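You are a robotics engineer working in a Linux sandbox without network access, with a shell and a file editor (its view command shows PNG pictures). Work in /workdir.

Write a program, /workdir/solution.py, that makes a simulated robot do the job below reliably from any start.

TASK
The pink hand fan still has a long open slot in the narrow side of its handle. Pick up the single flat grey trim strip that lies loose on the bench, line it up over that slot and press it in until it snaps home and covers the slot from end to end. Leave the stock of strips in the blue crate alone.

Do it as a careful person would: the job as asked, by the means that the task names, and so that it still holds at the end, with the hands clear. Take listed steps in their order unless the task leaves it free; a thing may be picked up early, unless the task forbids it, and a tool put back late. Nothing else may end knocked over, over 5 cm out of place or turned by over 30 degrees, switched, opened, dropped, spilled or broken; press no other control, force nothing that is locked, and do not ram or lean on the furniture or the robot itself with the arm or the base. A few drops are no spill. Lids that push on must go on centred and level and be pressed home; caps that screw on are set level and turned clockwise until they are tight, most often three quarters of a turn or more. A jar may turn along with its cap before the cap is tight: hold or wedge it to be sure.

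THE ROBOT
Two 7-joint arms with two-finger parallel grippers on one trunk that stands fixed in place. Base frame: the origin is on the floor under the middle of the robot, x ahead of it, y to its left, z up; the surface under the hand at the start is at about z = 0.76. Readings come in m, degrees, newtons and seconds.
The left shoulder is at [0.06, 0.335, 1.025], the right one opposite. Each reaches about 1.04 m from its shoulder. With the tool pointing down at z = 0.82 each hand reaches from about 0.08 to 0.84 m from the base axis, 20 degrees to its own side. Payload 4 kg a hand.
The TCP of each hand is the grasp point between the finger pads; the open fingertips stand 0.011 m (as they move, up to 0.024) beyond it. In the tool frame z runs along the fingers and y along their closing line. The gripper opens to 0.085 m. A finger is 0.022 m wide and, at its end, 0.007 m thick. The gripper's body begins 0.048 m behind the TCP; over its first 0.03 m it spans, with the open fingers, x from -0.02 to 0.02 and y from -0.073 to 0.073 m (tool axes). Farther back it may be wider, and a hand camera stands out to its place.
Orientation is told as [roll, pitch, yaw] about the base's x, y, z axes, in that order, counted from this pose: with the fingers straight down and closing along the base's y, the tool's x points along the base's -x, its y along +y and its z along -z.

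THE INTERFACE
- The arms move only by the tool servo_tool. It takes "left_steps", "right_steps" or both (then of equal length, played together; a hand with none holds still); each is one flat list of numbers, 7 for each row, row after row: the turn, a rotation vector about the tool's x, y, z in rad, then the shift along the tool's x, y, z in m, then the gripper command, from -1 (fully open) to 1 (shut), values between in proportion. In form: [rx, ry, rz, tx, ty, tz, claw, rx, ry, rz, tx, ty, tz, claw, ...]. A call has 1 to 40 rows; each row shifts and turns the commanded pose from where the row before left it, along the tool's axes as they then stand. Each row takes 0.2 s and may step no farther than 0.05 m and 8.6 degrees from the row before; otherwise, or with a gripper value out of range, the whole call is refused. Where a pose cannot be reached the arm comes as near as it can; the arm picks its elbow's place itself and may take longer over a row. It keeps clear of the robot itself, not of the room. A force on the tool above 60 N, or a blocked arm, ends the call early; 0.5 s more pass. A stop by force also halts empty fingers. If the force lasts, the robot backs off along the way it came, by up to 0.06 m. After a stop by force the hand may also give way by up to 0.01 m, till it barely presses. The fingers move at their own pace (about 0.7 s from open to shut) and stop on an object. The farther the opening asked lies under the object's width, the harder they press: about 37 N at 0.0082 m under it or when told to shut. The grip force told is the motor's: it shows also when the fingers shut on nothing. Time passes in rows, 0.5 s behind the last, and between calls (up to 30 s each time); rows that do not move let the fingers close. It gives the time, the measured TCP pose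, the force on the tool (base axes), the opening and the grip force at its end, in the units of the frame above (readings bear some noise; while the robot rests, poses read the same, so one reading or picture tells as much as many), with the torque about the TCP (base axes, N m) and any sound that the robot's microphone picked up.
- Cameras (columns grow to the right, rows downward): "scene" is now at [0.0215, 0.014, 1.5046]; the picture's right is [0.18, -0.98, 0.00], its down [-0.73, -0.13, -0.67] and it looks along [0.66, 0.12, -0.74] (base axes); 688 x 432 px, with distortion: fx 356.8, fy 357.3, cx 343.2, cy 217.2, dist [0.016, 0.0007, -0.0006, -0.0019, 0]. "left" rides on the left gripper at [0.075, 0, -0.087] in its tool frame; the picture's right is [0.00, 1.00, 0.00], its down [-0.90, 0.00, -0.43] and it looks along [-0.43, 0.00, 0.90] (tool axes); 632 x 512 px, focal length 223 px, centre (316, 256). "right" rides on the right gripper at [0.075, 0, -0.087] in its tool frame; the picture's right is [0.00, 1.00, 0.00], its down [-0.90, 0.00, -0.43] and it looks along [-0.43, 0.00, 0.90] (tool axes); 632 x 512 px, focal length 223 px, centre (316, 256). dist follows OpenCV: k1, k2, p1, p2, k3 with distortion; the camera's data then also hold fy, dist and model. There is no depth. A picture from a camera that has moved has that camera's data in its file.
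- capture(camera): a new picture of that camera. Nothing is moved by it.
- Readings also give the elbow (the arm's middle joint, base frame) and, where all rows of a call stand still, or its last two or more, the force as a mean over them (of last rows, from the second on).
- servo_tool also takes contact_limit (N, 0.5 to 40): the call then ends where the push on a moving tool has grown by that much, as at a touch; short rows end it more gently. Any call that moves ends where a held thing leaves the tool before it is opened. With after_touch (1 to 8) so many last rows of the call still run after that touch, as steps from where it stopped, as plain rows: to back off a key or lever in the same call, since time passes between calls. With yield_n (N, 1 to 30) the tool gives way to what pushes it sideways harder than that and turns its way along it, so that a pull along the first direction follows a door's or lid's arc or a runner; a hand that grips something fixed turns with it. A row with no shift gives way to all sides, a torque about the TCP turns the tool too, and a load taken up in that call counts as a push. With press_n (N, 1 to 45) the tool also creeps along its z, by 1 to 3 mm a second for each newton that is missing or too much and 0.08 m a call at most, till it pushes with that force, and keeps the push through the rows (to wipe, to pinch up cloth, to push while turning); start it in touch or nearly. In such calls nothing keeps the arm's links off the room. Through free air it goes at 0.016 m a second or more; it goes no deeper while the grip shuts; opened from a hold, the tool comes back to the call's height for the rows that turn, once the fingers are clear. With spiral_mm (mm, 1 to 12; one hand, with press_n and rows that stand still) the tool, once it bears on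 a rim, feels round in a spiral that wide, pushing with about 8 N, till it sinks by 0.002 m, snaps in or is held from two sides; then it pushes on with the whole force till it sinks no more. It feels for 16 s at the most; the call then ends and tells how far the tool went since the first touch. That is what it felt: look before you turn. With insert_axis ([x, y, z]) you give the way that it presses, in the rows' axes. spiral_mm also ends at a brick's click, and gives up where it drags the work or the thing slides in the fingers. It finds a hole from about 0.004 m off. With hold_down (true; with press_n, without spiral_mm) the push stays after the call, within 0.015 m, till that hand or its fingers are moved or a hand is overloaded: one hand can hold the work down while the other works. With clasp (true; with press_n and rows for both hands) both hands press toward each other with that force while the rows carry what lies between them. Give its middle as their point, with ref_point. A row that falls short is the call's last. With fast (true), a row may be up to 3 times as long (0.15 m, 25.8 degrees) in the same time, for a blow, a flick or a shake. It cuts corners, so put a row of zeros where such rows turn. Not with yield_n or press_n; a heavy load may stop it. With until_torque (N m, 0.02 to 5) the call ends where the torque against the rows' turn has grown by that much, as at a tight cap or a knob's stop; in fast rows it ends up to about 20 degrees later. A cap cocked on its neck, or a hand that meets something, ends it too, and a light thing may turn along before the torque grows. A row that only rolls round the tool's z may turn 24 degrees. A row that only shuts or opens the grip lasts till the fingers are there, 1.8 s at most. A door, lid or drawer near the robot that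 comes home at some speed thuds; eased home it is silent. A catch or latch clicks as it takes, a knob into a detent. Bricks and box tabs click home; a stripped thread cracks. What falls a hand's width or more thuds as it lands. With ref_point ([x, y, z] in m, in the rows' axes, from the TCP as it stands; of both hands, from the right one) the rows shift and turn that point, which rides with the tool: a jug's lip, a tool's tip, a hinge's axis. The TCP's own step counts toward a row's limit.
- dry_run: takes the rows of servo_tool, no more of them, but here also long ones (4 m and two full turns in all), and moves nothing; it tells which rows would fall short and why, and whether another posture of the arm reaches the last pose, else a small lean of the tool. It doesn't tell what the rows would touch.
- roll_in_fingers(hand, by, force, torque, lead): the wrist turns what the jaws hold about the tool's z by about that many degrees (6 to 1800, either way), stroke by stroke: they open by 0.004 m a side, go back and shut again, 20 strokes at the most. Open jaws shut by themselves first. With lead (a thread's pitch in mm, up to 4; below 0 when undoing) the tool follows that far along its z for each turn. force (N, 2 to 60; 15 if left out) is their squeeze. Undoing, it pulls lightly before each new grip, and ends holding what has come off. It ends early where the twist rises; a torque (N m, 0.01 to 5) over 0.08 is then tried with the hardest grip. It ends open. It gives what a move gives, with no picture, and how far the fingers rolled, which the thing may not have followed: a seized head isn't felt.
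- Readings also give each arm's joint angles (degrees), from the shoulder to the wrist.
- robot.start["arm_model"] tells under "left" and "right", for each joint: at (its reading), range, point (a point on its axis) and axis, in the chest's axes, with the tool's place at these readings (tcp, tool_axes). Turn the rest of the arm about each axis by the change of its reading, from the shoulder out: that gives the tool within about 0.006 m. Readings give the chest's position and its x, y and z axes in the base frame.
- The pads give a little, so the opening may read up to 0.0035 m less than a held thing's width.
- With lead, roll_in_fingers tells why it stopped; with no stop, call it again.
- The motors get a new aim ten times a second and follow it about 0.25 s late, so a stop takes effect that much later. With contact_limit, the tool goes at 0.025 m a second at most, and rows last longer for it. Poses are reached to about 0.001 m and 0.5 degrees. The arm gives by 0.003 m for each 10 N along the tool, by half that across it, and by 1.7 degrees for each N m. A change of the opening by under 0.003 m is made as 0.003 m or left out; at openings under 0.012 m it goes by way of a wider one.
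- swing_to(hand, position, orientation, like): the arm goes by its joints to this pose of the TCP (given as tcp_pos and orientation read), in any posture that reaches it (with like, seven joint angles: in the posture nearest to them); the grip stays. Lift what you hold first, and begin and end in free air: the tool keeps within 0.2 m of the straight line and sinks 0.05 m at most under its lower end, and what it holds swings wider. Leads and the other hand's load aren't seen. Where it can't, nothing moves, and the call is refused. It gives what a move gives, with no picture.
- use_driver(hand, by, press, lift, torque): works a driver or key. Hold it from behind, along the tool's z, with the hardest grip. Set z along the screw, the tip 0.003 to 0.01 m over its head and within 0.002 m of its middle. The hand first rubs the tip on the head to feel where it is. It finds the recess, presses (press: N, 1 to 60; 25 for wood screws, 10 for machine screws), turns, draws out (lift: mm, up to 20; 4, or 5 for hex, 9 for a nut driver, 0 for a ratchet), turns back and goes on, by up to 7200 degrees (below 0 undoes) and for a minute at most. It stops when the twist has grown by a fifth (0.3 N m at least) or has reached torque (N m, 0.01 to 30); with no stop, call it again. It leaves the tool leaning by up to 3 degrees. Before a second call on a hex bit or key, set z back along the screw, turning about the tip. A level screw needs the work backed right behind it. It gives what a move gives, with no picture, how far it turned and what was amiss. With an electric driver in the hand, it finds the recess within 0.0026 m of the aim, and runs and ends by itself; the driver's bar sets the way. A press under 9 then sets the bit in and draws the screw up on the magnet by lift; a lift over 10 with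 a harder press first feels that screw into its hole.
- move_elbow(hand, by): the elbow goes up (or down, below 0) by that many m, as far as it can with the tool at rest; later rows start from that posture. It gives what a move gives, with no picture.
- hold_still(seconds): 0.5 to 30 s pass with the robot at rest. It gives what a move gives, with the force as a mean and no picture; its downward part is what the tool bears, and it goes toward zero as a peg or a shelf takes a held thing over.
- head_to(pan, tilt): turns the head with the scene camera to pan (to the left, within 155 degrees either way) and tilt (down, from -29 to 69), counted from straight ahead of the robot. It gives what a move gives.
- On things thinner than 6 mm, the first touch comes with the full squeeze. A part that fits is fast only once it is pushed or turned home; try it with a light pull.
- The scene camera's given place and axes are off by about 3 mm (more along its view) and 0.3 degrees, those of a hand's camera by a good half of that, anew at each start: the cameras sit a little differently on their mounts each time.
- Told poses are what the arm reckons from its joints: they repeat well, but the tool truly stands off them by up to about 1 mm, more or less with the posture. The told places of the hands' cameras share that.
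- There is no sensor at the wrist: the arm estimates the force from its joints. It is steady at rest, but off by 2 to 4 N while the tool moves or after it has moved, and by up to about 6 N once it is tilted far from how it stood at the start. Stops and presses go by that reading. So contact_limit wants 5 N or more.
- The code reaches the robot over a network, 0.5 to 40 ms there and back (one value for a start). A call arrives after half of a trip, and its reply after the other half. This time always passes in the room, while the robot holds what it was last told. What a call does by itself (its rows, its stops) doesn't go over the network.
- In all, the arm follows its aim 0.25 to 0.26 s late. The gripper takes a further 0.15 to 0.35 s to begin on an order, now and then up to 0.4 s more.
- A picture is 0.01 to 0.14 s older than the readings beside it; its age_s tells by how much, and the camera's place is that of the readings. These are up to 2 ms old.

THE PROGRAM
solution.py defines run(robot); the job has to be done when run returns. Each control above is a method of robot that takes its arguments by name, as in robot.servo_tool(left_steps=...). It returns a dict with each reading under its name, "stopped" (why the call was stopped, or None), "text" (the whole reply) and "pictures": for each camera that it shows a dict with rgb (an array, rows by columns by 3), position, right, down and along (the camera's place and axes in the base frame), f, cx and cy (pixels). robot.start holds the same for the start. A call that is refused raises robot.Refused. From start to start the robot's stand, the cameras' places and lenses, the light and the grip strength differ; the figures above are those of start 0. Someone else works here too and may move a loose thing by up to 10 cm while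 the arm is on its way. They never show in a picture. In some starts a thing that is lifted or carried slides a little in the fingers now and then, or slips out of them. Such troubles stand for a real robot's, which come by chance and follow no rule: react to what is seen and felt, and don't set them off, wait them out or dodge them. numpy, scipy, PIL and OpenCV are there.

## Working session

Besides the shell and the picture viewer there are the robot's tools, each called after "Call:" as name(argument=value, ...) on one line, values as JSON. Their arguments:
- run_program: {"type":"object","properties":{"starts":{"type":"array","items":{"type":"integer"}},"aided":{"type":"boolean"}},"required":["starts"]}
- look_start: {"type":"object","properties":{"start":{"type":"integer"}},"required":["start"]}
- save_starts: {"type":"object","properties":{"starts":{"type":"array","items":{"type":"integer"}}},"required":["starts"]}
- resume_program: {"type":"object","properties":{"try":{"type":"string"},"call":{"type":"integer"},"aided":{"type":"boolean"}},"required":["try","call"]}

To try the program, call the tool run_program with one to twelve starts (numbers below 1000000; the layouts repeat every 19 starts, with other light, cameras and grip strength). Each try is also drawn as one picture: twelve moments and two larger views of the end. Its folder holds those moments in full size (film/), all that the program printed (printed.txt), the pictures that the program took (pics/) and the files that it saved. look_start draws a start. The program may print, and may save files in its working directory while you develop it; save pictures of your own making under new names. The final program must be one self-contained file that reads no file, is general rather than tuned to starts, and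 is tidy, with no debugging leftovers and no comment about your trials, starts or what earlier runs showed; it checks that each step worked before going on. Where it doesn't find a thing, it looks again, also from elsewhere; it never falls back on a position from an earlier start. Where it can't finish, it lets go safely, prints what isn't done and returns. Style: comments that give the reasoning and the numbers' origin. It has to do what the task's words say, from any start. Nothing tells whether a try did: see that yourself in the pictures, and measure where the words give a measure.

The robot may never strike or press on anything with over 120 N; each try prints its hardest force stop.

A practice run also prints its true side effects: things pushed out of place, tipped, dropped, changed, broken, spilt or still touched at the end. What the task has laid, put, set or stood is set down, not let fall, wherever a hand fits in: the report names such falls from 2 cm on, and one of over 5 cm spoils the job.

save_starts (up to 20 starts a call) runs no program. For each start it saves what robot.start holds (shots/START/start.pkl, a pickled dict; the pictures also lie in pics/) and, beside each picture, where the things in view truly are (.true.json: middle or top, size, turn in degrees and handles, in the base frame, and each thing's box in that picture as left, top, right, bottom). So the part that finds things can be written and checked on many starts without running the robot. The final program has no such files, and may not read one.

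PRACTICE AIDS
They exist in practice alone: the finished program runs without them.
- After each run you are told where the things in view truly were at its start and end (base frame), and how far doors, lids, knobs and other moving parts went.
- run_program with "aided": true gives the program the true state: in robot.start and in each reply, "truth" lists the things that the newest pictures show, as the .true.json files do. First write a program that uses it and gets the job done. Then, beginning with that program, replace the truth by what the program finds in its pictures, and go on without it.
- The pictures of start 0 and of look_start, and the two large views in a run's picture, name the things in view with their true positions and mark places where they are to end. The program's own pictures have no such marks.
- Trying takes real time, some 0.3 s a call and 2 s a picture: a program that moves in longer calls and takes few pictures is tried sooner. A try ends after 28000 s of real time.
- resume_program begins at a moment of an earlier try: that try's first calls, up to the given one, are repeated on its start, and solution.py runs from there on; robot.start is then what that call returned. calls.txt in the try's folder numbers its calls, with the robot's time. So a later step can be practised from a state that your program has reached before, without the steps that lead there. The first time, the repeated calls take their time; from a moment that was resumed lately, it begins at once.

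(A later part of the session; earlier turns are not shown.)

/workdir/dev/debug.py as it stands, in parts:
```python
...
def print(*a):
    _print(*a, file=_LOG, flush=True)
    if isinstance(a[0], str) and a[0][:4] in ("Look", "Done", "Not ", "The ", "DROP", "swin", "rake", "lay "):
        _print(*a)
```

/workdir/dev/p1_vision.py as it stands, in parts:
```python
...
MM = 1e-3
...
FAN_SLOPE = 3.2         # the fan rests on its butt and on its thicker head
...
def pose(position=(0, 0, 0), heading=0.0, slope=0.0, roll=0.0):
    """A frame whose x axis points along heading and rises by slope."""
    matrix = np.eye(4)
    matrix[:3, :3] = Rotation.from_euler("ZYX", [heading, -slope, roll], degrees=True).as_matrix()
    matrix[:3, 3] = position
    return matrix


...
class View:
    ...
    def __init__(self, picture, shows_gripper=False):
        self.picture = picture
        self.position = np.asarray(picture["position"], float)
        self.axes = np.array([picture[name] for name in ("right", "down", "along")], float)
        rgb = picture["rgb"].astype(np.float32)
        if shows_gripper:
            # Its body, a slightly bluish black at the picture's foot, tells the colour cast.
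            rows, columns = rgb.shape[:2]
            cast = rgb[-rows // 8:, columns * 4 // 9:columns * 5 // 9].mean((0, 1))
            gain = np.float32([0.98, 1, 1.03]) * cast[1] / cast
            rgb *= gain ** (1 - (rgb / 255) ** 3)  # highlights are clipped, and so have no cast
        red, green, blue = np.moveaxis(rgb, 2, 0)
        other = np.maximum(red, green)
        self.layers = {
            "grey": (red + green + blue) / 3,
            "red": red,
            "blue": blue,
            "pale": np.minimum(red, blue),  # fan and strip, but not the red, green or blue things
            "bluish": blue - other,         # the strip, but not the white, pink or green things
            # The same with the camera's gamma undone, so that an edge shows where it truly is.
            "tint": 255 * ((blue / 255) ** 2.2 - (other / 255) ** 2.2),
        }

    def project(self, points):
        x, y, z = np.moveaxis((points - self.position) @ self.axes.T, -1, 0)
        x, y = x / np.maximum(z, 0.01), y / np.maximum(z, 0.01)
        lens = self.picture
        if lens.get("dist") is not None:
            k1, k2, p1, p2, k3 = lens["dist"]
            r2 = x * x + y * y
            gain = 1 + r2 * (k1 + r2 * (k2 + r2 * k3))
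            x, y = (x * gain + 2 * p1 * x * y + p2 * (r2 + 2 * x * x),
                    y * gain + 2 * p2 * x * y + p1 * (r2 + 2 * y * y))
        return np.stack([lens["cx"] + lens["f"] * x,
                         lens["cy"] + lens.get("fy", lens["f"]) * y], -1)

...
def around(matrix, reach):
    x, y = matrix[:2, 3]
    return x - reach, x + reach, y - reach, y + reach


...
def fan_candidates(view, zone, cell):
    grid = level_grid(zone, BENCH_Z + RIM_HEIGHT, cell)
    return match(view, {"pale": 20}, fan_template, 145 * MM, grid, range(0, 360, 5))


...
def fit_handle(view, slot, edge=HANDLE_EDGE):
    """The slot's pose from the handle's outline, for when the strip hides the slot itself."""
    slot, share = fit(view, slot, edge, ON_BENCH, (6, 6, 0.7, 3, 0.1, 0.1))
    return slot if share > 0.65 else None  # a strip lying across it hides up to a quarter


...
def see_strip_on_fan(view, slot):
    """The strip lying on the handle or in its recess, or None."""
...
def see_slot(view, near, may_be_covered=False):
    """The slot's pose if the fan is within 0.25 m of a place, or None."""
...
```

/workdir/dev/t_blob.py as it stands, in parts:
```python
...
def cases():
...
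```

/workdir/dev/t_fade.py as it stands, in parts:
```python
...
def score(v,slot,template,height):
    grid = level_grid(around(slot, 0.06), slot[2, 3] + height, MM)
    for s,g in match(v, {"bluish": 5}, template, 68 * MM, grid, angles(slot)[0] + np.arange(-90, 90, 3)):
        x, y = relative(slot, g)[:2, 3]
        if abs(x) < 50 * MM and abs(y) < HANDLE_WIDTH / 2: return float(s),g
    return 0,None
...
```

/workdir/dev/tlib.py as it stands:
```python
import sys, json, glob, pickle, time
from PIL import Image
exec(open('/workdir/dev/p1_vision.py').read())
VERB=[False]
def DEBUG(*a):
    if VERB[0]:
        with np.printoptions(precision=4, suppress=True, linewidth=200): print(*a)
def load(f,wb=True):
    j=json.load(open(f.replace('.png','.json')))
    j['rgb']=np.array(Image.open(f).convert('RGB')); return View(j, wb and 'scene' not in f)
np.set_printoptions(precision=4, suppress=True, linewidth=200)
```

```bash
cd /workdir && cat dev/p3_job.py
```

```text
# ------------------------------------------------------------------------------------------ job

ROUNDS = 40                           # a strip that has slipped out may take three to get back
LEANS = (32, 38, 26, 44, 20, 50, 14)  # best first: camera over the strip; more lean, more reach
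PEER_HEIGHT = 100 * MM                # the camera then takes in 0.3 m to each side
STRADDLE_OPENING = 23 * MM            # 4 mm spare on each side of the strip
TIP_CLEARANCE = 0.5 * MM              # the fingertips close this far over what the strip lies on
RELEASE_GAP = 2.5 * MM                # any nearer, a strip that tilts in the grip drags the fan
FAN_SWING = 21                        # shifts the handle's middle by 4 cm: both within the limits
FAN_PIVOT = 120 * MM                  # turned about here, the head's drag does not work its hinge
UNMOVED = (10 * MM, 10 * MM, 6)       # along, across, turned: twice what two views differ by
COVERING = (2.5 * MM, 2 * MM, 2)      # along, across, turned: the strip still hides the opening
IN_LINE = (45 * MM, 2 * MM, 2)        # the same but for a shift along the slot
LANDED = (0.6 * MM, 0.4 * MM, 0.6 * MM, 0.3)  # along, across, up, turned: about the arm's best
MOST_PUSH = 35                        # newtons; push fits need 30 at the most

# A hold is the hand's pose in the strip's frame. For seating, the strip is pinched at its middle.
# To be moved or turned over it is pinched near an end, with the hand leaning far back from it.
MIDDLE_HOLDS = [pose((0, 0, -STRIP_THICKNESS), turn, lean) for lean in LEANS for turn in (0, 180)]
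END_HOLDS = [pose(heading=turn) @ pose((-34 * MM, 0, -STRIP_THICKNESS), slope=50)
             for turn in (0, 180)]


def centred(hold):
    return pose((-hold[0, 3], 0, 0)) @ hold


class Job:
    def __init__(self, robot):
        self.robot, self.readings = robot, dict(robot.start)
        self.arm, self.idle_arm = Arm(self, "left"), Arm(self, "right")
        self.bench = BENCH_Z           # as the fingertips last felt it
        self.bare = []                 # where the strip could be laid down
        self.slot = self.strip = None  # their poses as last seen
        self.lie = None                # how the strip lay then
        self.grip = None               # the strip's pose in the hand frame while it is held
        self.missed = []               # hand poses at which a pinch has failed
        self.swung = 0                 # how far the fan has been turned aside
        self.resisted = False          # whether the strip, as it lies, has been pressed in vain
        self.snapped = False

    def call(self, control, **arguments):
        reply = getattr(self.robot, control)(**arguments)
        DEBUG(*NOTES(control, reply))
        self.readings.update(reply)
        self.snapped |= "snap" in str(reply.get("heard"))
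        return reply

    def choose(self, ways):
        """The first way, a list of hand poses, that an arm reaches; that arm takes over."""
        for arm in (self.arm, self.idle_arm):
            for way in ways:
                if all(arm.reaches(hand) for hand in way):
                    if arm is not self.arm:
                        self.arm.park()
                        self.arm, self.idle_arm = arm, self.arm
                    return way
        return None

    # Finding things

    def survey(self, pan):
        """A picture of the whole bench from the head, with the arms out of the way."""
        self.arm.park()
        self.idle_arm.park()
        self.call("head_to", pan=pan, tilt=45)
        return View(self.call("capture", camera="scene")["pictures"]["scene"])

    def places_to_look(self, likely, candidates):
        """The likely places; then wherever the head, turned anew, sees something like the thing."""
        yield from likely
        for pan in (0, 20, -20):
            for score, guess in candidates(self.survey(pan), BENCH_ZONE, 3 * MM)[:3]:
                if score > 0.55:
                    yield guess

    def peer_at(self, near):
        """Views of a place from above and from both sides, as the fingers hide some of each."""
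        for sideways in (0, 0.07, -0.07):
            self.arm.rise(self.bench + PEER_HEIGHT)
            way = self.choose([
                [pose((*near[:2, 3], self.bench + PEER_HEIGHT), arm.bearing(near[:3, 3]))
                 @ pose((-0.06, sideways, 0), slope=lean)]
                for arm in (self.arm, self.idle_arm) for lean in (32, 44, 56, 12)])
            if way:
                self.arm.opening = FULL_OPENING
                self.arm.move(*way)  # a view from short of the pose serves as well
                yield self.arm.look()

    def find_fan(self):
        for near in self.places_to_look([self.slot], fan_candidates):
            for view in self.peer_at(near):
                slot = see_slot(view, near, may_be_covered=True)
                if slot is not None:
                    return slot
        raise Unfinished("the fan is nowhere to be seen")

    def see_strip(self, view, near, lie):
        if lie == "flat":
            return see_flat_strip(view, near)
        return (see_strip_on_fan if lie == "on the fan" else see_upright_on_fan)(view, self.slot)

    def find_strip(self):
        for near in self.places_to_look([self.strip, self.slot], strip_candidates):
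            views = []
            for view in self.peer_at(near):
                views.append(view)
                for lie in ("flat", "on the fan", "upright on the fan"):
                    strip = self.see_strip(view, near, lie)
                    if strip is not None:
                        return lie, strip
            for see in (see_leaning_strip, see_upright_strip):
                for view in views:
                    strip = see(view, near)
                    if strip is not None:
                        return "unsettled", strip
        raise Unfinished("the strip is nowhere to be seen")

    # Picking up and laying down

    def misses(self, hand):
        return sum(agree(missed, hand, 10 * MM, 10 * MM, 10) for missed in self.missed)

    def choose_hold(self, holds, goals=()):
        """The first hold that can be taken where the strip lies and brought to the goal frames."""
        way = self.choose([
            [raised(frame @ hold, lift)
             for frame in (self.strip, *goals) for lift in (0, CARRY_HEIGHT)]
            for hold in holds
            if self.misses(self.strip @ hold) < 3
            and (self.lie != "flat" or clears_fan(self.slot, self.strip @ hold, STRADDLE_OPENING))])
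        DEBUG("hold", self.arm.side, way and angles(relative(self.strip, way[0])))
        return None if way is None else relative(self.strip, way[0])

    def check_strip(self, hold):
        view = self.arm.look()
        strip = self.see_strip(view, self.strip, self.lie)
        if strip is None or not agree(self.strip, strip, *UNMOVED):
            self.missed.append(self.strip @ hold)  # it may be this view that is at fault
            raise Setback("the strip is no longer where it lay")
        self.strip = strip
        return view

    def approach(self, hold):
        """Bring the fingers just over the strip; gives whether its outer face is up.

        The camera checks on the way, as someone may have moved strip or fan in the meantime.
        """
        over = hold if self.lie == "flat" else centred(hold)  # where the gripper hides neither end
        self.arm.hover(self.strip @ over)
        slot = see_slot(self.check_strip(hold), self.slot)
        if slot is not None and not agree(self.slot, slot, *UNMOVED):
            raise Setback("the fan has been moved")
        self.arm.fingers(STRADDLE_OPENING)  # first, since open fingers might brush the fan
        self.arm.go(raised(self.strip @ over, 14 * MM), step=0.02)
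        return shows_ring(self.check_strip(hold), self.strip)

    def over_rim(self, hand, gap):
        """A hand pose found by sight, set so high that a strip in it is gap above the rim.

        The height comes from the touch on the bench, since the camera's is off by millimetres.
        """
        rim = at_height(self.slot, self.bench + RIM_HEIGHT)
        return rim @ at_height(relative(self.slot, hand), gap + TIP_CLEARANCE)

    def pinch(self, hold):
        arm, bench, hand = self.arm, self.bench, self.strip @ hold
        if self.lie == "on the fan":
            # Feeling for the rim would roll the handle by its round shoulders, and fingers that
            # close too low drag the fan. So they begin high and go lower after each miss.
            gap = (0.6 - 0.3 * self.misses(hand)) * MM
            arm.land(self.over_rim(hand, gap), 1.5 * MM, MM, 0.25 * MM, 1)
        else:
            arm.go(raised(hand, 12 * MM))
            bench = arm.touch_down(25 * MM)
            arm.go(raised(arm.hand(), TIP_CLEARANCE))
        self.resisted = False
        arm.fingers(9 * MM)  # too wide to catch hold of a cable, or of the strip turned on edge
        DEBUG("  pinched", arm.reading("grip_width"), arm.reading("grasp_force"), "bench", bench)
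        # Caught only by its bevel, as may happen on the fan, it reads narrow and would spring out.
        if not arm.holds(STRIP_WIDTH, 0.5 * MM if self.lie == "on the fan" else 2.5 * MM):
            self.missed.append(hand)
            arm.fingers(STRADDLE_OPENING)
            raise Setback("the fingers missed the strip")
        self.bench, self.grip = bench, np.linalg.inv(hold)
        arm.fingers(0)
        arm.go(raised(arm.hand(), 10 * MM), step=4 * MM)

    def lay_down(self, turn_over=False):
        """Lay the held strip on a bare place, crosswise, where it can be taken from either end.

        To turn it over, the hand tilts it up on its far end and past the vertical.
        """
        arm, hold = self.arm, np.linalg.inv(self.grip)
        from_far_end = pose((-STRIP_LENGTH / 2 - abs(hold[0, 3]), 0, -STRIP_THICKNESS),
                            slope=angles(hold)[1])
        # Room counts for more than nearness: a strip that springs out of the grip can fly 0.12 m.
        here = arm.hand()[:3, 3]
        for point, _ in sorted(self.bare, key=lambda spot: (np.linalg.norm(spot[0] - here)
                                                            - 3 * min(spot[1], 0.15))):
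            foot = pose((*point[:2], self.bench + 10 * MM), arm.bearing(point) - 90 * arm.sign)
            way = [foot @ pose(slope=-tilt) @ from_far_end
                   for tilt in (np.linspace(0, 105, 15) if turn_over else [0])]
            either_end = [raised(foot @ other, CARRY_HEIGHT) for other in MIDDLE_HOLDS[:2]]
            if (np.linalg.norm((foot - self.slot)[:2, 3]) > 0.2 and point[1] * arm.sign > 0.08
                    and all(arm.reaches(hand) for hand in way + either_end)):
                break
        else:
            raise Unfinished("there is no room to lay the strip down")
        DEBUG("lay down", turn_over, foot[:3, 3])
        arm.rise(self.bench + CARRY_HEIGHT)
        arm.go(at_height(way[0], self.bench + CARRY_HEIGHT), *way, step=0.02)
        if turn_over:
            arm.go(raised(arm.hand(), -7 * MM))
        else:
            arm.touch_down(20 * MM)
        arm.fingers(40 * MM)
        self.strip, self.grip = foot, None

    def let_go(self):
        """Empty the hand, wherever a step has left off."""
        if self.grip is not None:
            self.strip = self.arm.hand() @ self.grip  # if it has slipped, it lies near here
            if self.arm.opening == 0:
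                self.arm.fingers(0)  # emptied fingers take a moment to shut
                if self.arm.reading("grip_width") > STRIP_THICKNESS / 2:
                    try:
                        self.lay_down()
                    except Setback:
                        self.arm.unwind()
                        raise
            self.grip = None

    # Freeing a strip that cannot be pinched as it lies

    def lift_off(self, hold):
        """Take a strip that stands on the fan by its faces, and put it on the bench."""
        self.arm.go(self.over_rim(self.strip @ hold, 2 * MM), step=5 * MM)
        self.arm.fingers(0)
        DEBUG("  faces", self.arm.reading("grip_width"), self.arm.reading("grasp_force"))
        self.grip = np.linalg.inv(hold)
        self.lay_down()

    def choose_stroke(self):
        """A sweep across the strip, away from the fan if there is room to begin between them."""
        strip = pose((*self.strip[:2, 3], self.bench), angles(self.strip)[0])
        toward_fan = np.sign(relative(strip, self.slot)[1, 3])
        strokes = [[strip @ pose((along * MM, side * across * MM, 0), turn, lean)
                    for across in (22, 0, -22)]
                   for side in (toward_fan, -toward_fan) for along in (0, -30, 30)
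                   for lean in LEANS for turn in (0, 180)]
        return self.choose([stroke for stroke in strokes
                            if all(clears_fan(self.slot, hand, 0) for hand in stroke)])

    def rake(self, stroke):
        """Sweep the shut fingertips over the bench: that lays the strip flat and shifts it."""
        DEBUG("rake", relative(self.strip, stroke[0])[:3, 3], angles(stroke[0]))
        arm = self.arm
        arm.hover(stroke[0])
        arm.fingers(0)
        arm.go(raised(stroke[0], 20 * MM), step=0.02)
        height = arm.touch_down(30 * MM) + TIP_CLEARANCE
        arm.move(at_height(arm.hand(), height), at_height(stroke[-1], height), step=5 * MM,
                 contact_limit=8)

    def swing_fan_aside(self):
        """Take the fan by its butt and swing the handle away from the strip, about the head."""
        turn = FAN_SWING * np.sign(relative(self.slot, self.strip)[1, 3])
        # The fingers stay higher than a strip on its edge, and well behind the fan's button.
        level = pose((*self.slot[:2, 3], self.bench + 20 * MM), angles(self.slot)[0])
        way = self.choose([[level @ pose((FAN_PIVOT, 0, 0), part)
                            @ pose((-28 * MM - FAN_PIVOT, 0, 0), slope=lean)
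                            for part in np.linspace(0, turn, 5)] for lean in LEANS])
        if way is None or abs(self.swung + turn) > FAN_SWING:
            raise Unfinished("no hand can get at the strip without upsetting the fan")
        DEBUG("swing", turn)
        arm = self.arm
        arm.hover(way[0])
        arm.fingers(HANDLE_WIDTH + 18 * MM)
        if arm.move(way[0], step=5 * MM, contact_limit=8):
            raise Setback("the fingers met something above the fan's butt")
        arm.fingers(HANDLE_WIDTH - 4 * MM)
        if arm.holds(HANDLE_WIDTH):
            arm.move(*way, step=5 * MM)
            self.swung += turn
        arm.fingers(HANDLE_WIDTH + 18 * MM)

    # Seating

    def measure_grip(self, view, kind, doubt):
        """Where the strip sits in the fingers; it may have slid there since the last look."""
        strip, share = fit(view, self.arm.hand() @ self.grip, STRIP_ENDS, kind, doubt)
        if share < 0.5 or not self.arm.holds(STRIP_WIDTH):
            raise Setback("the strip does not sit right in the fingers")
        self.grip = relative(self.arm.hand(), strip)
        DEBUG("  grip", np.linalg.inv(self.grip)[:3, 3] * 1e3, angles(np.linalg.inv(self.grip)))

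    def seat(self):
        """Line the held strip up over the slot and let it drop in."""
        arm = self.arm

        def lined_up():
            return self.slot @ np.linalg.inv(self.grip)

        # A halt behind the fan, where the strip shows against the bench and the slot is in view.
        behind = pose(place(pose(heading=angles(self.slot)[0]), (-0.11, 0, 0)))
        arm.rise(self.bench + CARRY_HEIGHT)
        arm.go(behind @ at_height(lined_up(), self.bench + CARRY_HEIGHT), step=0.02)
        view = arm.look()
        self.measure_grip(view, ON_BENCH, (8, 3, 3, 1, 1.5, 0.2))
        slot = see_slot(view, self.slot)
        if slot is None or not agree(self.slot, slot, *UNMOVED):
            raise Setback("the fan is no longer where it lay")

        hover = self.over_rim(lined_up(), 8 * MM)
        arm.go(behind @ hover, hover, step=0.02)
        for _ in range(10):
            view = arm.look()
            slot = fit_handle(view, self.slot, HANDLE_ENDS)
            if slot is None:
                raise Setback("the fan is not under the strip")
            self.slot = slot
            self.measure_grip(view, IN_HAND, (6, 2, 0.5, 1, 0.1, 0.1))
            target = self.over_rim(lined_up(), RELEASE_GAP)
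            DEBUG("  off", (relative(pose(target[:3, 3], angles(target)[0]), arm.hand())[:3, 3] * 1e3).round(2), round(angles(arm.hand())[0] - angles(target)[0], 2))
            # Half of what the bevel of the recess still guides in.
            if arm.is_at(target, 0.9 * MM, 0.7 * MM, MM, 0.5):
                break
            arm.land(target, *LANDED)
        else:
            raise Setback("the strip could not be lined up")
        self.release()

    def shift_home(self, hold):
        """Carry a strip that was in line with the slot the rest of the way along it."""
        self.arm.land(self.over_rim(self.slot @ hold, RELEASE_GAP), *LANDED)
        self.release()
        self.arm.go(self.over_rim(self.slot @ centred(hold), 14 * MM))

    def release(self):
        self.arm.fingers(20 * MM)
        self.strip, self.grip = self.slot, None
        self.arm.go(raised(self.arm.hand(), 12 * MM), step=4 * MM)

    def covers_slot(self):
        """Whether the strip lies over the slot from end to end, seen from just above it."""
        self.arm.fingers(60 * MM)
        view = self.arm.look()
        slot = fit_handle(view, self.slot)
        strip = None if slot is None else see_strip_on_fan(view, slot)
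        DEBUG("  covers", strip is not None and ((relative(slot, strip)[:3, 3] * 1e3).round(2), angles(relative(slot, strip)).round(2)))
        return strip is not None and agree(slot, strip, *COVERING)

    def press(self):
        """Push on the strip's middle with shut fingertips, ever harder, till it snaps."""
        arm = self.arm
        if not self.covers_slot():
            raise Setback("the strip lies askew on the slot")
        arm.fingers(0)
        unloaded = arm.reading("wrist_force")
        arm.touch_down(20 * MM)
        pushed = np.zeros(3)
        for _ in range(14):
            force = arm.reading("wrist_force") - unloaded
            DEBUG("  press", force, arm.hand()[:3, 3], round((arm.hand()[2, 3] - self.bench) * 1e3, 1))
            if self.snapped or force[2] > MOST_PUSH:
                break
            # The arm gives, so 4 mm add about 4 N. It gives aslant, too; yielding to the sideways
            # force keeps that from tipping the fan.
            shift = np.r_[0.2 * force[:2], -4] * MM
            pushed += shift
            if arm.move(pose(shift) @ arm.hand(), step=MM):
                break
        relaxed = pose(-pushed) @ arm.hand()
        arm.move(relaxed, raised(relaxed, 15 * MM), step=4 * MM)
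        if not self.snapped:
            self.resisted = True
            raise Setback("the strip did not snap in")

    # The whole

    def advance(self):
        """One round: see how things lie, and take the strip as far as it will go from there."""
        self.slot = self.find_fan()
        self.lie, self.strip = self.find_strip()
        DEBUG("found", self.lie, self.strip[:3, 3], angles(self.strip), "slot", self.slot[:3, 3], angles(self.slot))
        if self.lie == "upright on the fan":
            hold = self.choose_hold(MIDDLE_HOLDS)
            if hold is not None:
                self.approach(hold)
                self.lift_off(hold)
                return
        elif self.lie != "unsettled":
            # A strip in line with the slot has sunk in at one end, and only the other stands proud.
            covering = agree(self.slot, self.strip, *COVERING)
            half_sunk = agree(self.slot, self.strip, *IN_LINE) and not covering
            along = 31 * MM * np.sign(relative(self.slot, self.strip)[0, 3]) if half_sunk else 0
            holds = [pose((along, 0, 0)) @ hold for hold in MIDDLE_HOLDS]
            hold = self.choose_hold(holds, goals=[self.slot])
            if hold is not None and self.approach(hold):
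                if half_sunk:
                    self.pinch(hold)
                    self.shift_home(hold)
                elif self.resisted or not covering:
                    self.pinch(hold)
                    self.seat()
                self.press()
                return
            hold = self.choose_hold(END_HOLDS)
            if hold is not None:
                face_up = self.approach(hold)
                self.pinch(hold)
                self.lay_down(turn_over=not face_up)
                return
        if "on the fan" in self.lie:
            raise Unfinished("no hand gets hold of the strip, which lies loose on the fan")
        stroke = self.choose_stroke()
        if stroke is None:
            self.swing_fan_aside()
        else:
            self.rake(stroke)

    def work(self):
        view = self.survey(pan=0)
        self.slot = fan_candidates(view, BENCH_ZONE, 3 * MM)[0][1]
        self.strip = strip_candidates(view, BENCH_ZONE, 3 * MM)[0][1]
        self.bare = bare_places(view, self.strip)
        for done in range(ROUNDS):
            try:
                if done:
                    self.let_go()
                    self.arm.unwind()
                self.advance()
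            except Setback as setback:
                print("Looking again:", setback)
            if self.snapped:
                return
        raise Unfinished(f"it did not snap in within {ROUNDS} rounds")


def run(robot):
    job = Job(robot)
    try:
        job.work()
        if job.covers_slot():
            print("Done: the strip has snapped home and covers the slot.")
        else:
            print("The strip has snapped in, but it is not seen to cover the slot.")
    except (Unfinished, Setback, robot.Refused) as reason:
        print("Not done: the strip is not pressed into the slot, because", reason)
    try:
        job.let_go()
    except (Unfinished, Setback, robot.Refused):
        job.arm.move(at_height(job.arm.hand(), job.bench), step=5 * MM, contact_limit=5)
        job.arm.opening = STRADDLE_OPENING
        job.arm.move(job.arm.hand())
    job.arm.park()
```

```bash
cd /workdir && cat dev/t_wb.py dev/t_ends.py dev/t_onfan.py dev/t_upright.py; diff <(python3 - <<'E'
parts = [open(f'/workdir/dev/{n}.py').read() for n in ('p1_vision', 'p2_arm', 'p3_job')]
print(''.join(l for l in ''.join(parts).splitlines(True) if not l.lstrip().startswith('DEBUG(')),end='')
E
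) solution.py
```

```text
exec(open('dev/t_cov.py').read().split("if __name__")[0])
def side(v,s):
    q=(place(s,[(0.03,0,0),(-0.03,0,0)])-v.position)@v.axes.T
    return q[:,0]/q[:,2]*135
R=[]
for d in sorted(glob.glob('runs/039_start*')+glob.glob('runs/03[12]_start*')+glob.glob('runs/02[3689]_start*')):
    ref=None
    for p,fan,st,nxt in logged(d):
        if not st or st[0][2]<0.8: continue
        g=pose(st[0]+[0,0,0.001],st[1],st[2])
        if st[0][2]>0.82 and nxt and 'fit 80 grey' in ' '.join(nxt).replace('fit %d'%len(STRIP_ENDS),'fit 80'):
            v=load(p); s,share=fit(v,g,STRIP_ENDS,ON_BENCH,(8,3,3,1,1.5,.2)); ref=side(v,s); zref=relative(pose(g[:3,3]),s)[2,3]
        if not any(' tint ' in k for k in nxt) or ref is None: continue
        out=[]
        for wb in (False,True):
            v=load(p,wb)
            s,share=fit(v,raised(g,zref),STRIP_ENDS,IN_HAND,(6,2,0.5,1,.1,.1))
            e=side(v,s)-ref; out+= [share,e.mean(),np.degrees((e[0]-e[1])/60)]
        cast=v.picture['rgb'][-64:,280:350].mean((0,1))
        R.append([int(d.split('start')[1]),cast[2]/cast[0],*out])
R=np.array(R)
for st in np.unique(R[:,0]):
    r=R[R[:,0]==st]; print(int(st),len(r),'b/r %.2f'%r[:,1].mean(),'raw share %.2f y %.2f h %.2f'%(r[:,2].min(),*np.abs(r[:,3:5]).max(0)),'| wb share %.2f y %.2f h %.2f'%(r[:,5].min(),*np.abs(r[:,6:8]).max(0)))
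print(np.sqrt((R[:,[3,4,6,7]]**2).mean(0)))
exec(open('/workdir/dev/tlib.py').read())
import os
run=sys.argv[1]; tiles=[]
for d in sorted(glob.glob(f'/workdir/runs/{run}_start*'),key=lambda d:int(d.split('start')[1])):
    f=[f for f in sorted(glob.glob(d+'/pics/*.png')) if 'scene' not in f][-1]
    v=load(f)
    near=pose((*v.position[:2],BENCH_Z+RIM_HEIGHT))
    fan=fan_candidates(v,around(near,0.25),2*MM)[0][1]
    slot=fit_handle(v,fan@pose(slope=FAN_SLOPE))
    if slot is None: print(d,'no handle'); slot=fan
    s=see_strip_on_fan(v,slot)
    r=relative(slot,s) if s is not None else None
    print(d.split('/')[-1],f.split('/')[-1],None if r is None else ((r[:2,3]*1e3).round(2),round(angles(r)[0],2),'ring',bool(shows_ring(v,s))))
    xs,ys=np.meshgrid(np.arange(-55,75,0.22)*MM,np.arange(20,-20,-0.22)*MM)
    px=v.project(place(slot,np.stack([xs,ys,0*xs],-1))).astype(np.float32)
    t=cv2.remap(v.picture['rgb'],px[...,0],px[...,1],cv2.INTER_CUBIC)
    cv2.putText(t,d.split('start')[1],(4,18),0,0.6,(255,255,0),2); tiles.append(t)
while len(tiles)%3: tiles.append(0*tiles[0])
Image.fromarray(np.vstack([np.hstack(tiles[i:i+3]) for i in range(0,len(tiles),3)])).save('/workdir/dev/ends.png')
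exec(open('dev/tlib.py').read())
import re
# all hand pictures in which the strip lies on the fan: compare the fits with the truth
for d in sorted(glob.glob('runs/02[12]_start*')):
    txt=open(d+'/printed.txt').read().splitlines()
    pics=sorted(glob.glob(d+'/pics/*.png'))
    pics=[p for p in pics if not p.split('/')[-1].startswith('000')]
    lines=[(i,l) for i,l in enumerate(txt) if '] picture' in l]
    if len(pics)!=len(lines): print(d,len(pics),len(lines)); continue
    for p,(i,l) in zip(pics,lines):
        m=re.search(r'd fan \[(.*?)\] (\S+) .*strip \[(.*?)\] (\S+)',l)
        if not m or 'scene' in p: continue
        nxt=[]
        for k in txt[i+1:]:
            if '] picture' in k: break
            nxt.append(k)
        if not any('on fan?' in k for k in nxt): continue
        fan=np.array(eval(m[1])); fy=float(m[2]); st=np.array(eval(m[3])); sy=float(m[4])
        if st[2]<0.79: continue
        v=load(p)
        slot=pose(fan,fy)@pose((-0.0115,0,0.8024-fan[2]),slope=3.2)
        slot=fit_handle(v,slot)
        if slot is None: print(p,'no handle'); continue
        grid = level_grid(around(slot, 0.1), slot[2, 3] + STRIP_THICKNESS, MM)
        score, guess = match(v, {"bluish": 5}, strip_template, 53 * MM, grid, range(0, 180, 3))[0]
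        on_rim = relative(slot, guess)
        guess = slot @ pose((*on_rim[:2, 3], STRIP_THICKNESS), angles(on_rim)[0])
        out=[]
        for kind in (ON_RIM,BY_TINT,("bluish",-2)):
            s,share=fit(v, guess, STRIP_EDGE, kind, (3, 3, 0.7, 3, 0.3, 0.3))
            r=relative(slot,s)
            out.append('%s %.2f xy %5.2f %5.2f yaw %5.2f'%(kind[0],share,r[0,3]*1e3,r[1,3]*1e3,(angles(r)[0]+90)%180-90))
        print(p[5:], 'true %.0f z %.3f'%(sy-fy,st[2]),' | '.join(out))
exec(open('dev/tlib.py').read())
from multiprocessing import Pool
cv2.setNumThreads(1)
def one(f):
    v=load(f)
    near=pose((0.72,-0.07,0.80))
    slot=see_slot(v,near,True)
    if slot is None: return f,None
    out=[]
    for template,h in ((strip_template,2*MM),(upright_strip_template,9*MM)):
        grid = level_grid(around(slot, 0.1), slot[2, 3] + h, MM)
        best=(0,0,0,0)
        for score, guess in match(v, {"bluish": 5}, template, 68 * MM, grid, range(0, 180, 2)):
            r = relative(slot, guess)
            if abs(r[0, 3]) < 50 * MM and abs(r[1, 3]) < HANDLE_WIDTH / 2:
                best=(score,r[0,3]*1e3,r[1,3]*1e3,(angles(r)[0]+90)%180-90); break
        out.append('%.2f x%5.1f y%5.1f h%5.1f'%best)
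    c=relative(slot,pose(v.position))[:3,3]*1e3
    return f,' | '.join(out)+' | flat fit %d cam %s'%(see_strip_on_fan(v,slot) is not None,c.round())
fs=[f for d in sys.argv[1:] for f in sorted(glob.glob(f'runs/{d}/pics/*.png')) if 'scene' not in f and '/000' not in f]
with Pool(4) as p:
    for f,r in p.map(one,fs):
        if r: print(f[5:],r)
93,94c93
<             gain = np.float32([0.98, 1, 1.03]) * cast[1] / cast
<             rgb *= gain ** (1 - (rgb / 255) ** 3)  # highlights are clipped, and so have no cast
---
>             rgb = np.minimum(rgb * np.float32([0.98, 1, 1.03]) * cast[1] / cast, 255)
598c597,598
<             stopped = self.move(at_height(self.hand(), floor), step=MM, contact_limit=5)
---
>             if not self.move(at_height(self.hand(), floor), step=MM, contact_limit=5):
>                 break
601,602d600
<             if not stopped:
<                 break
```

```bash
cd /workdir && for f in tlib t_fade t_fade2 t_blob4 t_blob3 t_cov t_cast; do echo "## $f"; cat dev/$f.py; done; nproc
```

```text
## tlib
import sys, json, glob, pickle, time
from PIL import Image
exec(open('/workdir/dev/p1_vision.py').read())
VERB=[False]
def DEBUG(*a):
    if VERB[0]:
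        with np.printoptions(precision=4, suppress=True, linewidth=200): print(*a)
def load(f,wb=True):
    j=json.load(open(f.replace('.png','.json')))
    j['rgb']=np.array(Image.open(f).convert('RGB')); return View(j, wb and 'scene' not in f)
np.set_printoptions(precision=4, suppress=True, linewidth=200)
## t_fade
exec(open('/workdir/dev/t_blob.py').read().split("def blobs")[0])
def loadk(f,k):
    j=json.load(open(f.replace('.png','.json')))
    rgb=np.array(Image.open(f).convert('RGB')).astype(np.float32)
    cast=rgb[-64:,280:351].mean((0,1)); g=np.float32([0.98,1,1.03])*cast[1]/cast
    rgb=np.minimum(rgb*g,255) if k==0 else np.minimum(rgb*g**(1-(rgb/255)**k),255)
    j['rgb']=rgb; return View(j,False)
def score(v,slot,template,height):
    grid = level_grid(around(slot, 0.06), slot[2, 3] + height, MM)
    for s,g in match(v, {"bluish": 5}, template, 68 * MM, grid, angles(slot)[0] + np.arange(-90, 90, 3)):
        x, y = relative(slot, g)[:2, 3]
        if abs(x) < 50 * MM and abs(y) < HANDLE_WIDTH / 2: return float(s),g
    return 0,None
KS=(0,8,4,2)
def one(f):
    v=loadk(f,0)
    fan=fan_candidates(v,around(pose(v.position),0.2),2*MM)[0][1]
    slot=fit_handle(v,fan@pose(slope=FAN_SLOPE))
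    if slot is None: return None
    out=[]
    for k in KS:
        v=loadk(f,k); s,g=score(v,slot,strip_template,STRIP_THICKNESS)
        sh=fit(v,slot@pose((0,0,STRIP_THICKNESS)),STRIP_EDGE,ON_FAN,(3,3,0.7,3,0.3,0.3))[1]
        out.append((round(s,2),round(float(sh),2)))
    return f[14:],out
fs=[]
for d in sorted(glob.glob('/workdir/runs/039_*')+glob.glob('/workdir/runs/04[05]_*')):
    p=[f for f in sorted(glob.glob(d+'/pics/*.png')) if 'scene' not in f]
    fs+=p[-2:]
fs+=[f'/workdir/runs/045_start808/pics/{n}_left.png' for n in ('038','042','045')]+[f'/workdir/runs/045_start1111/pics/{n}_left.png' for n in ('040','048','051')]
res=[r for r in Pool(2).map(one,fs) if r]
a=np.array([r[1] for r in res])
print(len(res),'min',a.min(0).tolist(),'p10',np.percentile(a,10,axis=0).tolist(),'median',np.median(a,0).tolist())
for r in sorted(res,key=lambda r:r[1][0][0])[:8]: print(r)
## t_fade2
src=open('/workdir/dev/t_fade.py').read()
exec(src.split("KS=")[0])
KS=(0,10,6,3)
def one(f):
    v=loadk(f,0)
    slot=see_slot(v,pose((0.72,-0.07,0.80)),True)
    if slot is None: return None
    return f[14:],[round(score(loadk(f,k),slot,upright_strip_template,9*MM)[0],2) for k in KS],[round(score(loadk(f,k),slot,strip_template,2*MM)[0],2) for k in KS]
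fs=[f'/workdir/runs/037_start5/pics/{n}_left.png' for n in (139,149,151,154,167,224)]+[f'/workdir/runs/038_start10/pics/{n}_left.png' for n in (147,157,159,162,221)]
fs+=[f'/workdir/runs/045_start808/pics/{n}_left.png' for n in ('038','042','045')]
import subprocess
fs+=[f for f,p,yaw,tilt,z in cases() if z[0]>0.79 and 60<tilt<120 and '044_' in f]
for r in Pool(2).map(one,fs): print(r)
## t_blob4
exec(open('/workdir/dev/t_blob.py').read().split("def blobs")[0])
def one(c):
    f,p,yaw,tilt,z=c
    return c,see_leaning_strip(load(f),pose(p))
if __name__=='__main__':
    res=Pool(2).map(one,list(cases()))
    groups={}
    for (f,p,yaw,tilt,z),s in res:
        if s is not None and np.linalg.norm(s[:2,3]-p[:2])>0.04: print('FALSE',f,p,s[:3,3])
        if z[1]>0.77 and z[0]<0.79:
            e=None if s is None else relative(pose(p,yaw),s)
            groups.setdefault((f.split('/')[3],tuple(p),tilt),[]).append('-' if s is None else f"{e[0,3]*1e3:.0f},{e[1,3]*1e3:.0f},{(angles(e)[0]+90)%180-90:.0f}")
    for k,v in groups.items(): print(k,' '.join(v))
## t_blob3
exec(open('/workdir/dev/t_blob.py').read().split("def blobs")[0])
def blobs(view,near,thr):
    grid=level_grid(around(near,0.2),BENCH_Z+RIM_HEIGHT/2,MM)
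    b=cv2.GaussianBlur(view.at("bluish",grid),(0,0),1); r=cv2.GaussianBlur(view.at("red",grid),(0,0),1)
    bluish=100*b/np.maximum(r,100)*(r>55)
    n,labels=cv2.connectedComponents(np.uint8(bluish>thr))
    out=[]
    for k in range(1,n):
        pts=grid[labels==k]
        if len(pts)<80: continue
        w,v=np.linalg.eigh(np.cov(pts[:,:2].T))
        width,length=np.sqrt(12*np.abs(w))*1e3
        if 40<length<105 and width<20:
            out.append((pts.mean(0),np.degrees(np.arctan2(v[1,1],v[0,1])),length,width,len(pts),bluish[labels==k].mean(),r[labels==k].mean()))
    return out
def one(c):
    f,p,yaw,tilt,z=c
    v=load(f)
    return c,{thr:blobs(v,pose(p),thr) for thr in (11,14)}
if __name__=='__main__':
  res=Pool(2).map(one,list(cases()))
  for thr in (11,14):
    T=[]; F=[]; n=0
    for (f,p,yaw,tilt,z),b in res:
        odd=z[1]>0.77 and z[0]<0.79; n+=odd
        for x in b[thr]:
            true=np.linalg.norm(x[0][:2]-p[:2])<0.04
            if not true: F.append((round(float(x[5])),round(float(x[6])),f[14:-4].replace('/pics/',' '),x[0][:2].round(2).tolist()))
            elif odd: T.append((round(float(x[5])),round(float(x[6])),f[14:17]+f[23:25]))
    print(thr,n,len(T),sorted(T)); print('FALSE',len(F),sorted(F)[::-1][:12])
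## t_cov
exec(open('dev/tlib.py').read())
import re
def logged(d):
    f=d+'/log.txt'
    try: txt=open(f).read().splitlines()
    except: txt=open(d+'/printed.txt').read().splitlines()
    pics=[p for p in sorted(glob.glob(d+'/pics/*.png')) if not p.split('/')[-1].startswith('000')]
    lines=[(i,l) for i,l in enumerate(txt) if '] picture' in l]
    if len(pics)!=len(lines): return
    for p,(i,l) in zip(pics,lines):
        nxt=[]
        for k in txt[i+1:]:
            if '] picture' in k: break
            nxt.append(k)
        m=re.search(r'd fan \[(.*?)\] (\S+)',l); n=re.search(r'strip \[(.*?)\] (\S+) (\S+)',l)
        yield p,(m and (np.array(eval(m[1])),float(m[2]))),(n and (np.array(eval(n[1])),float(n[2]),float(n[3]))),nxt
if __name__=='__main__':
  for d in sorted(glob.glob('runs/02[68]_start*')):
    for p,fan,st,nxt in logged(d):
        if 'scene' in p or not fan or not any('fit 152' in k for k in nxt) or not any('fan? ' in k and 'on fan' not in k for k in nxt): continue
        v=load(p); true=pose(fan[0],fan[1])@pose((-0.0115,0,0.8024-fan[0][2]),slope=3.2)
        g=fan_candidates(v,around(true,0.25),2*MM)[0][1]@pose(slope=FAN_SLOPE)
        out=[]
        for guess,doubt in ((g,(6,6,3,3,.1,.1)),(raised(g,-2*MM),(6,6,0.7,3,.1,.1))):
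            for layer in ('grey','red'):
                s,share=fit(v,guess,HANDLE_EDGE,(layer,-6),doubt); r=relative(true,s)
                out.append('%.2f %5.1f %5.1f %5.1f %4.1f'%(share,*(r[:3,3]*1e3),angles(r)[0]))
        print(p[5:],st and round(st[1]-fan[1]),' | '.join(out))
## t_cast
exec(open('dev/tlib.py').read())
# the last picture of each finished run: the strip sits in the slot
seen={}
for d in sorted(glob.glob('runs/0[1-9]*_start*')):
    try: txt=open(d+'/printed.txt').read()
    except: continue
    if 'Done' in txt and not 'swing' in txt: seen[int(d.split('start')[1])]=d
rows=[]
for st,d in sorted(seen.items()):
    f=[p for p in sorted(glob.glob(d+'/pics/*.png')) if 'scene' not in p][-1]
    v=load(f); near=pose((*(v.position[:2]),0.8024),-18,3.2)
    slot=see_slot(v,near,True)
    if slot is None: print(st,'no slot'); continue
    def col(pts):
        px=v.project(place(slot,np.array(pts)*MM)).round().astype(int)
        return np.median(v.picture['rgb'][px[:,1],px[:,0]],0).astype(int)
    grid = level_grid(around(slot, 0.1), slot[2, 3] + 2*MM, MM)
    sc=[match(v, {"bluish": 5}, t, 68 * MM, grid, range(150, 176, 2))[0][0] for t in (strip_template,upright_strip_template)]
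    fr,share=fit(v, slot, STRIP_EDGE, ON_FAN, (3, 3, 0.7, 3, 0.3, 0.3))
    print(st,f[-9:-4],'strip',col([(x,y,0) for x in range(-20,15,3) for y in (-3,0,3)]),'handle',col([(x,y,0) for x in range(48,60,2) for y in (-3,3)]),'rim',col([(x,y,0) for x in range(-20,20,4) for y in (-9.5,9.5)]),'mat',col([(x,y,-40) for x in range(10,40,5) for y in (35,45)]),'body',np.median(v.picture['rgb'][440:500,280:350].reshape(-1,3),0).astype(int),np.round(sc,2),round(share,2))
    c=v.project(slot[:3,3]).astype(int); rows.append(v.picture['rgb'][c[1]-110:c[1]+90,c[0]-35:c[0]+35])
Image.fromarray(np.hstack(rows)).save('pics/cast.png')
2
```

```bash
cd /workdir && python3 - <<'E'
p='dev/p1_vision.py'; s=open(p).read()
old=s[s.index("        rgb = picture[\"rgb\"].astype(np.float32)"):s.index("    def project(self, points):")]
new='''        rgb, gain = picture["rgb"].astype(np.float32), np.float32(1)
        if shows_gripper:
            # Its body, a slightly bluish black at the picture's foot, tells the colour cast.
            rows, columns = rgb.shape[:2]
            cast = rgb[-rows // 8:, columns * 4 // 9:columns * 5 // 9].mean((0, 1))
            gain = np.float32([0.98, 1, 1.03]) * cast[1] / cast
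        red, green, blue = np.moveaxis(np.minimum(rgb * gain, 255), 2, 0)
        # Highlights are clipped and so have no cast: taking it out in full would colour them.
        eased = rgb * gain ** (1 - (rgb / 255) ** 3)
        self.layers = {
            "grey": (red + green + blue) / 3,
            "red": red,
            "blue": blue,
            "pale": np.minimum(red, blue),  # fan and strip, but not the red, green or blue things
            "bluish": eased[..., 2] - eased[..., :2].max(2),  # the strip, but nothing white or pink
            # The same with the camera's gamma undone, so that an edge shows where it truly is.
            "tint": 255 * ((blue / 255) ** 2.2 - (np.maximum(red, green) / 255) ** 2.2),
        }

'''
open(p,'w').write(s.replace(old,new))
E
cp dev/p1_vision.py /tmp/p1_new.py
time python3 dev/t_blob4.py > /tmp/blob_new.txt
sed -i 's/eased = rgb \* gain \*\* (1 - (rgb \/ 255) \*\* 3)/eased = np.minimum(rgb*gain,255)/' dev/p1_vision.py
python3 dev/t_blob4.py > /tmp/blob_old.txt
cp /tmp/p1_new.py dev/p1_vision.py
grep -c FALSE /tmp/blob_old.txt /tmp/blob_new.txt; diff /tmp/blob_old.txt /tmp/blob_new.txt | cut -c1-250 | head -60
```

```text
/tmp/blob_old.txt:0
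/tmp/blob_new.txt:0
1,7c1,7
< ('024_start9', (0.71, 0.067, 0.767), 90.0) -1,-1,0 -1,-0,0 1,-0,0
< ('026_start0', (0.746, -0.058, 0.79), 43.0) 3,-0,-2 6,0,-2 6,-4,-17 7,4,12
< ('026_start2', (0.695, -0.056, 0.789), 41.0) 2,1,-2 6,1,-2 6,-4,-16 3,1,-3 5,1,-0 5,-3,-15 4,5,12
< ('026_start2', (0.699, -0.06, 0.792), 47.0) 4,-0,-4 7,-0,-3 7,-7,-21 8,6,13
< ('026_start5', (0.701, -0.053, 0.792), 47.0) 4,-0,-2 10,0,-1 7,-6,-18 10,5,15
< ('028_start5', (0.752, -0.098, 0.767), 90.0) - - - 0,-1,-0 - 14,1,-0 - 2,-2,1
< ('037_start5', (0.59, 0.129, 0.767), 90.0) - -0,-0,0 -4,0,0 0,-0,-1
---
> ('024_start9', (0.71, 0.067, 0.767), 90.0) 0,-1,0 -2,-0,0 1,-1,0
> ('026_start0', (0.746, -0.058, 0.79), 43.0) 3,-0,-2 6,0,-2 6,-4,-17 6,4,12
> ('026_start2', (0.695, -0.056, 0.789), 41.0) 3,1,-2 7,1,-2 7,-4,-16 3,1,-3 6,1,-0 6,-3,-15 8,6,14
> ('026_start2', (0.699, -0.06, 0.792), 47.0) 4,-0,-4 8,-1,-3 7,-7,-21 10,7,13
> ('026_start5', (0.701, -0.053, 0.792), 47.0) 4,-0,-2 9,0,-1 8,-6,-18 10,5,15
> ('028_start5', (0.752, -0.098, 0.767), 90.0) - - - 0,-1,-0 9,1,-1 12,1,-0 - 2,-2,1
> ('037_start5', (0.59, 0.129, 0.767), 90.0) - -0,-0,0 -5,0,0 1,-0,-1
9,15c9,15
< ('039_start18', (0.698, 0.039, 0.767), 90.0) - - -7,3,0 -1,-3,0
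< ('041_start31', (0.746, -0.056, 0.796), 100.0) - 2,-0,-1 7,-8,-21 - - - - - - - - - -4,1,10 - 5,-3,-9 - - -9,-1,7 - -9,-1,7 - -10,-0,8
< ('041_start32', (0.64, -0.058, 0.787), 38.0) 4,-1,-4 10,-1,-2 8,-7,-16 4,-1,-3 9,-0,-1 4,-1,-3 9,-1,-3 4,-1,-3 10,-1,-2 5,0,-2 9,-0,-3
< ('041_start32', (0.638, -0.057, 0.786), 36.0) 4,1,-2 10,-2,-4 7,-6,-15
< ('041_start32', (0.642, -0.058, 0.788), 40.0) 5,-0,-3 8,-1,-3 - 10,5,11 6,-1,-4 10,-2,-5
< ('041_start36', (0.717, -0.105, 0.784), 33.0) -3,2,-4 -3,2,-5 - -7,3,-5 -5,3,-2 -6,3,-5 -5,6,-15 -9,1,3
< ('041_start36', (0.697, -0.053, 0.79), 43.0) 3,3,7 8,3,8 11,1,-2 3,8,22
---
> ('039_start18', (0.698, 0.039, 0.767), 90.0) - - -5,3,0 -0,-3,0
> ('041_start31', (0.746, -0.056, 0.796), 100.0) - 1,-0,-1 7,-8,-21 - - - - - - - - - - - 5,-3,-9 - - -10,-1,7 - -12,-1,7 - -
> ('041_start32', (0.64, -0.058, 0.787), 38.0) 5,-1,-4 10,-1,-2 8,-7,-16 4,-1,-3 9,-0,-1 5,-1,-3 9,-1,-3 4,-1,-3 10,-1,-2 5,0,-2 9,-0,-3
> ('041_start32', (0.638, -0.057, 0.786), 36.0) 5,1,-2 10,-2,-4 7,-6,-15
> ('041_start32', (0.642, -0.058, 0.788), 40.0) 6,-0,-3 8,-1,-3 - 10,5,11 6,-1,-4 10,-2,-5
> ('041_start36', (0.717, -0.105, 0.784), 33.0) -2,2,-5 -3,2,-5 - 3,1,-3 -6,3,-2 -6,3,-5 -5,5,-16 -7,1,2
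> ('041_start36', (0.697, -0.053, 0.79), 43.0) 2,3,7 6,3,7 8,1,-2 2,8,22
17,21c17,21
< ('043_start31', (0.746, -0.056, 0.796), 100.0) - - - - 5,-4,-8 -
< ('043_start31', (0.585, -0.091, 0.767), 90.0) - 2,0,-0 -5,-1,-1 3,0,0
< ('044_start31', (0.822, -0.055, 0.767), 90.0) - - 7,3,-1 - - - - 7,3,-2 - - - - 4,-2,1
< ('044_start32', (0.666, -0.04, 0.767), 90.0) - - 10,-0,-1 0,-1,-1 - 0,-0,-0 9,1,-1 1,-1,-1
< ('044_start33', (0.688, -0.057, 0.786), 37.0) 4,-1,-4 11,-1,-3 10,-7,-15 10,5,10
---
> ('043_start31', (0.746, -0.056, 0.796), 100.0) - - - - 6,-4,-8 -
> ('043_start31', (0.585, -0.091, 0.767), 90.0) - 3,-0,-0 -9,-1,-2 -
> ('044_start31', (0.822, -0.055, 0.767), 90.0) - - 7,3,-1 - - - - 7,3,-1 - - - - 3,-2,1
> ('044_start32', (0.666, -0.04, 0.767), 90.0) - 2,-1,-0 10,-0,-1 -0,-1,-1 - 1,-0,-0 8,1,-0 1,-1,-1
> ('044_start33', (0.688, -0.057, 0.786), 37.0) 4,-1,-4 10,-1,-3 9,-6,-15 9,5,10
real	0m33.025s
user	0m55.657s
sys	0m8.859s
```

```bash
cd /workdir && cat > dev/t_fade3.py <<'E'
src=open('/workdir/dev/t_fade.py').read()
exec(src.split("KS=")[0])
def one(f):
    v=load(f)
    slot=see_slot(v,pose((0.72,-0.07,0.80)),True)
    if slot is None:
        fan=fan_candidates(v,around(pose(v.position),0.2),2*MM)[0][1]
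        slot=fit_handle(v,fan@pose(slope=FAN_SLOPE))
    if slot is None: return f[14:],None
    return f[14:],round(score(v,slot,upright_strip_template,9*MM)[0],2),round(score(v,slot,strip_template,2*MM)[0],2),see_strip_on_fan(v,slot) is not None
up=[f'/workdir/runs/037_start5/pics/{n}_left.png' for n in (139,149,151,154,167,224)]+[f'/workdir/runs/038_start10/pics/{n}_left.png' for n in (147,157,159,162,221)]
up+=[f for f,p,yaw,tilt,z in cases() if z[0]>0.79 and 60<tilt<120 and '044_' in f]
flat=[f'/workdir/runs/045_start808/pics/{n}_left.png' for n in ('038','042','045')]
for d in sorted(glob.glob('/workdir/runs/039_*')+glob.glob('/workdir/runs/04[05]_*')):
    flat+=[f for f in sorted(glob.glob(d+'/pics/*.png')) if 'scene' not in f][-2:]
empty=[]
for d in sorted(glob.glob('/workdir/runs/045_*')):
    empty+=[f for f in sorted(glob.glob(d+'/pics/*.png')) if 'scene' not in f and '/000' not in f][:2]
with Pool(2) as p:
    print('upright'); [print(r) for r in p.map(one,up)]
    for name,fs in (('flat',flat),('empty',empty)):
        R=[r for r in p.map(one,fs) if r[1] is not None]
        print(name,len(R),'of',len(fs),'upright score max',max(r[1] for r in R),'flat min/max',min(r[2] for r in R),max(r[2] for r in R),'seen',sum(r[3] for r in R))
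        if name=='flat': [print(r) for r in R if not r[3]]
E
time python3 dev/t_fade3.py; python3 dev/t_wb.py
```

```text
upright
('037_start5/pics/139_left.png', 0.55, 0.31, False)
('037_start5/pics/149_left.png', 0.54, 0.3, False)
('037_start5/pics/151_left.png', 0.55, 0.29, False)
('037_start5/pics/154_left.png', 0.49, 0, False)
('037_start5/pics/167_left.png', 0.21, 0, False)
('037_start5/pics/224_left.png', 0.36, 0.85, True)
('038_start10/pics/147_left.png', 0.61, 0, False)
('038_start10/pics/157_left.png', 0.6, 0, False)
('038_start10/pics/159_left.png', 0.54, 0, False)
('038_start10/pics/162_left.png', 0.47, 0.3, False)
('038_start10/pics/221_left.png', 0.35, 0.84, True)
flat 75 of 75 upright score max 0.38 flat min/max 0.78 0.91 seen 75
empty 24 of 24 upright score max 0.26 flat min/max 0 0.43 seen 0
0 8 b/r 1.06 raw share 0.78 y 0.22 h 0.28 | wb share 0.76 y 0.19 h 0.23
1 4 b/r 1.05 raw share 0.85 y 0.11 h 0.18 | wb share 0.82 y 0.17 h 0.24
2 10 b/r 1.15 raw share 0.66 y 0.15 h 1.29 | wb share 0.88 y 0.18 h 0.80
5 6 b/r 1.05 raw share 0.69 y 0.10 h 0.10 | wb share 0.85 y 0.21 h 0.12
6 1 b/r 1.02 raw share 0.78 y 0.01 h 0.50 | wb share 0.72 y 0.02 h 0.51
8 2 b/r 1.07 raw share 0.85 y 0.03 h 0.12 | wb share 0.95 y 0.02 h 0.12
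9 3 b/r 1.01 raw share 0.81 y 0.10 h 0.13 | wb share 0.71 y 0.07 h 0.14
10 2 b/r 1.07 raw share 0.84 y 0.15 h 0.17 | wb share 0.82 y 0.15 h 0.14
12 5 b/r 1.11 raw share 0.66 y 0.07 h 0.11 | wb share 0.89 y 0.11 h 0.12
14 2 b/r 0.92 raw share 0.86 y 0.10 h 0.09 | wb share 0.88 y 0.10 h 0.09
15 2 b/r 1.03 raw share 0.93 y 0.15 h 0.22 | wb share 0.90 y 0.09 h 0.21
16 4 b/r 1.18 raw share 0.79 y 0.30 h 0.11 | wb share 0.88 y 0.37 h 0.29
17 2 b/r 1.18 raw share 0.84 y 0.21 h 0.08 | wb share 0.88 y 0.21 h 0.05
18 2 b/r 1.04 raw share 0.86 y 0.12 h 0.15 | wb share 0.88 y 0.17 h 0.11
19 2 b/r 1.05 raw share 0.96 y 0.05 h 0.04 | wb share 0.90 y 0.04 h 0.07
20 3 b/r 0.92 raw share 0.75 y 0.18 h 0.31 | wb share 0.74 y 0.17 h 0.38
21 2 b/r 0.93 raw share 0.71 y 0.32 h 0.22 | wb share 0.74 y 0.46 h 0.29
22 2 b/r 1.10 raw share 0.99 y 0.16 h 0.15 | wb share 0.99 y 0.17 h 0.18
23 2 b/r 1.04 raw share 0.93 y 0.03 h 0.03 | wb share 0.97 y 0.03 h 0.02
24 2 b/r 1.09 raw share 0.85 y 0.06 h 0.23 | wb share 0.93 y 0.17 h 0.16
25 2 b/r 1.04 raw share 0.85 y 0.04 h 0.10 | wb share 0.89 y 0.08 h 0.02
[0.1139 0.2287 0.1222 0.1722]
real	2m39.173s
user	4m41.726s
sys	0m18.928s
```

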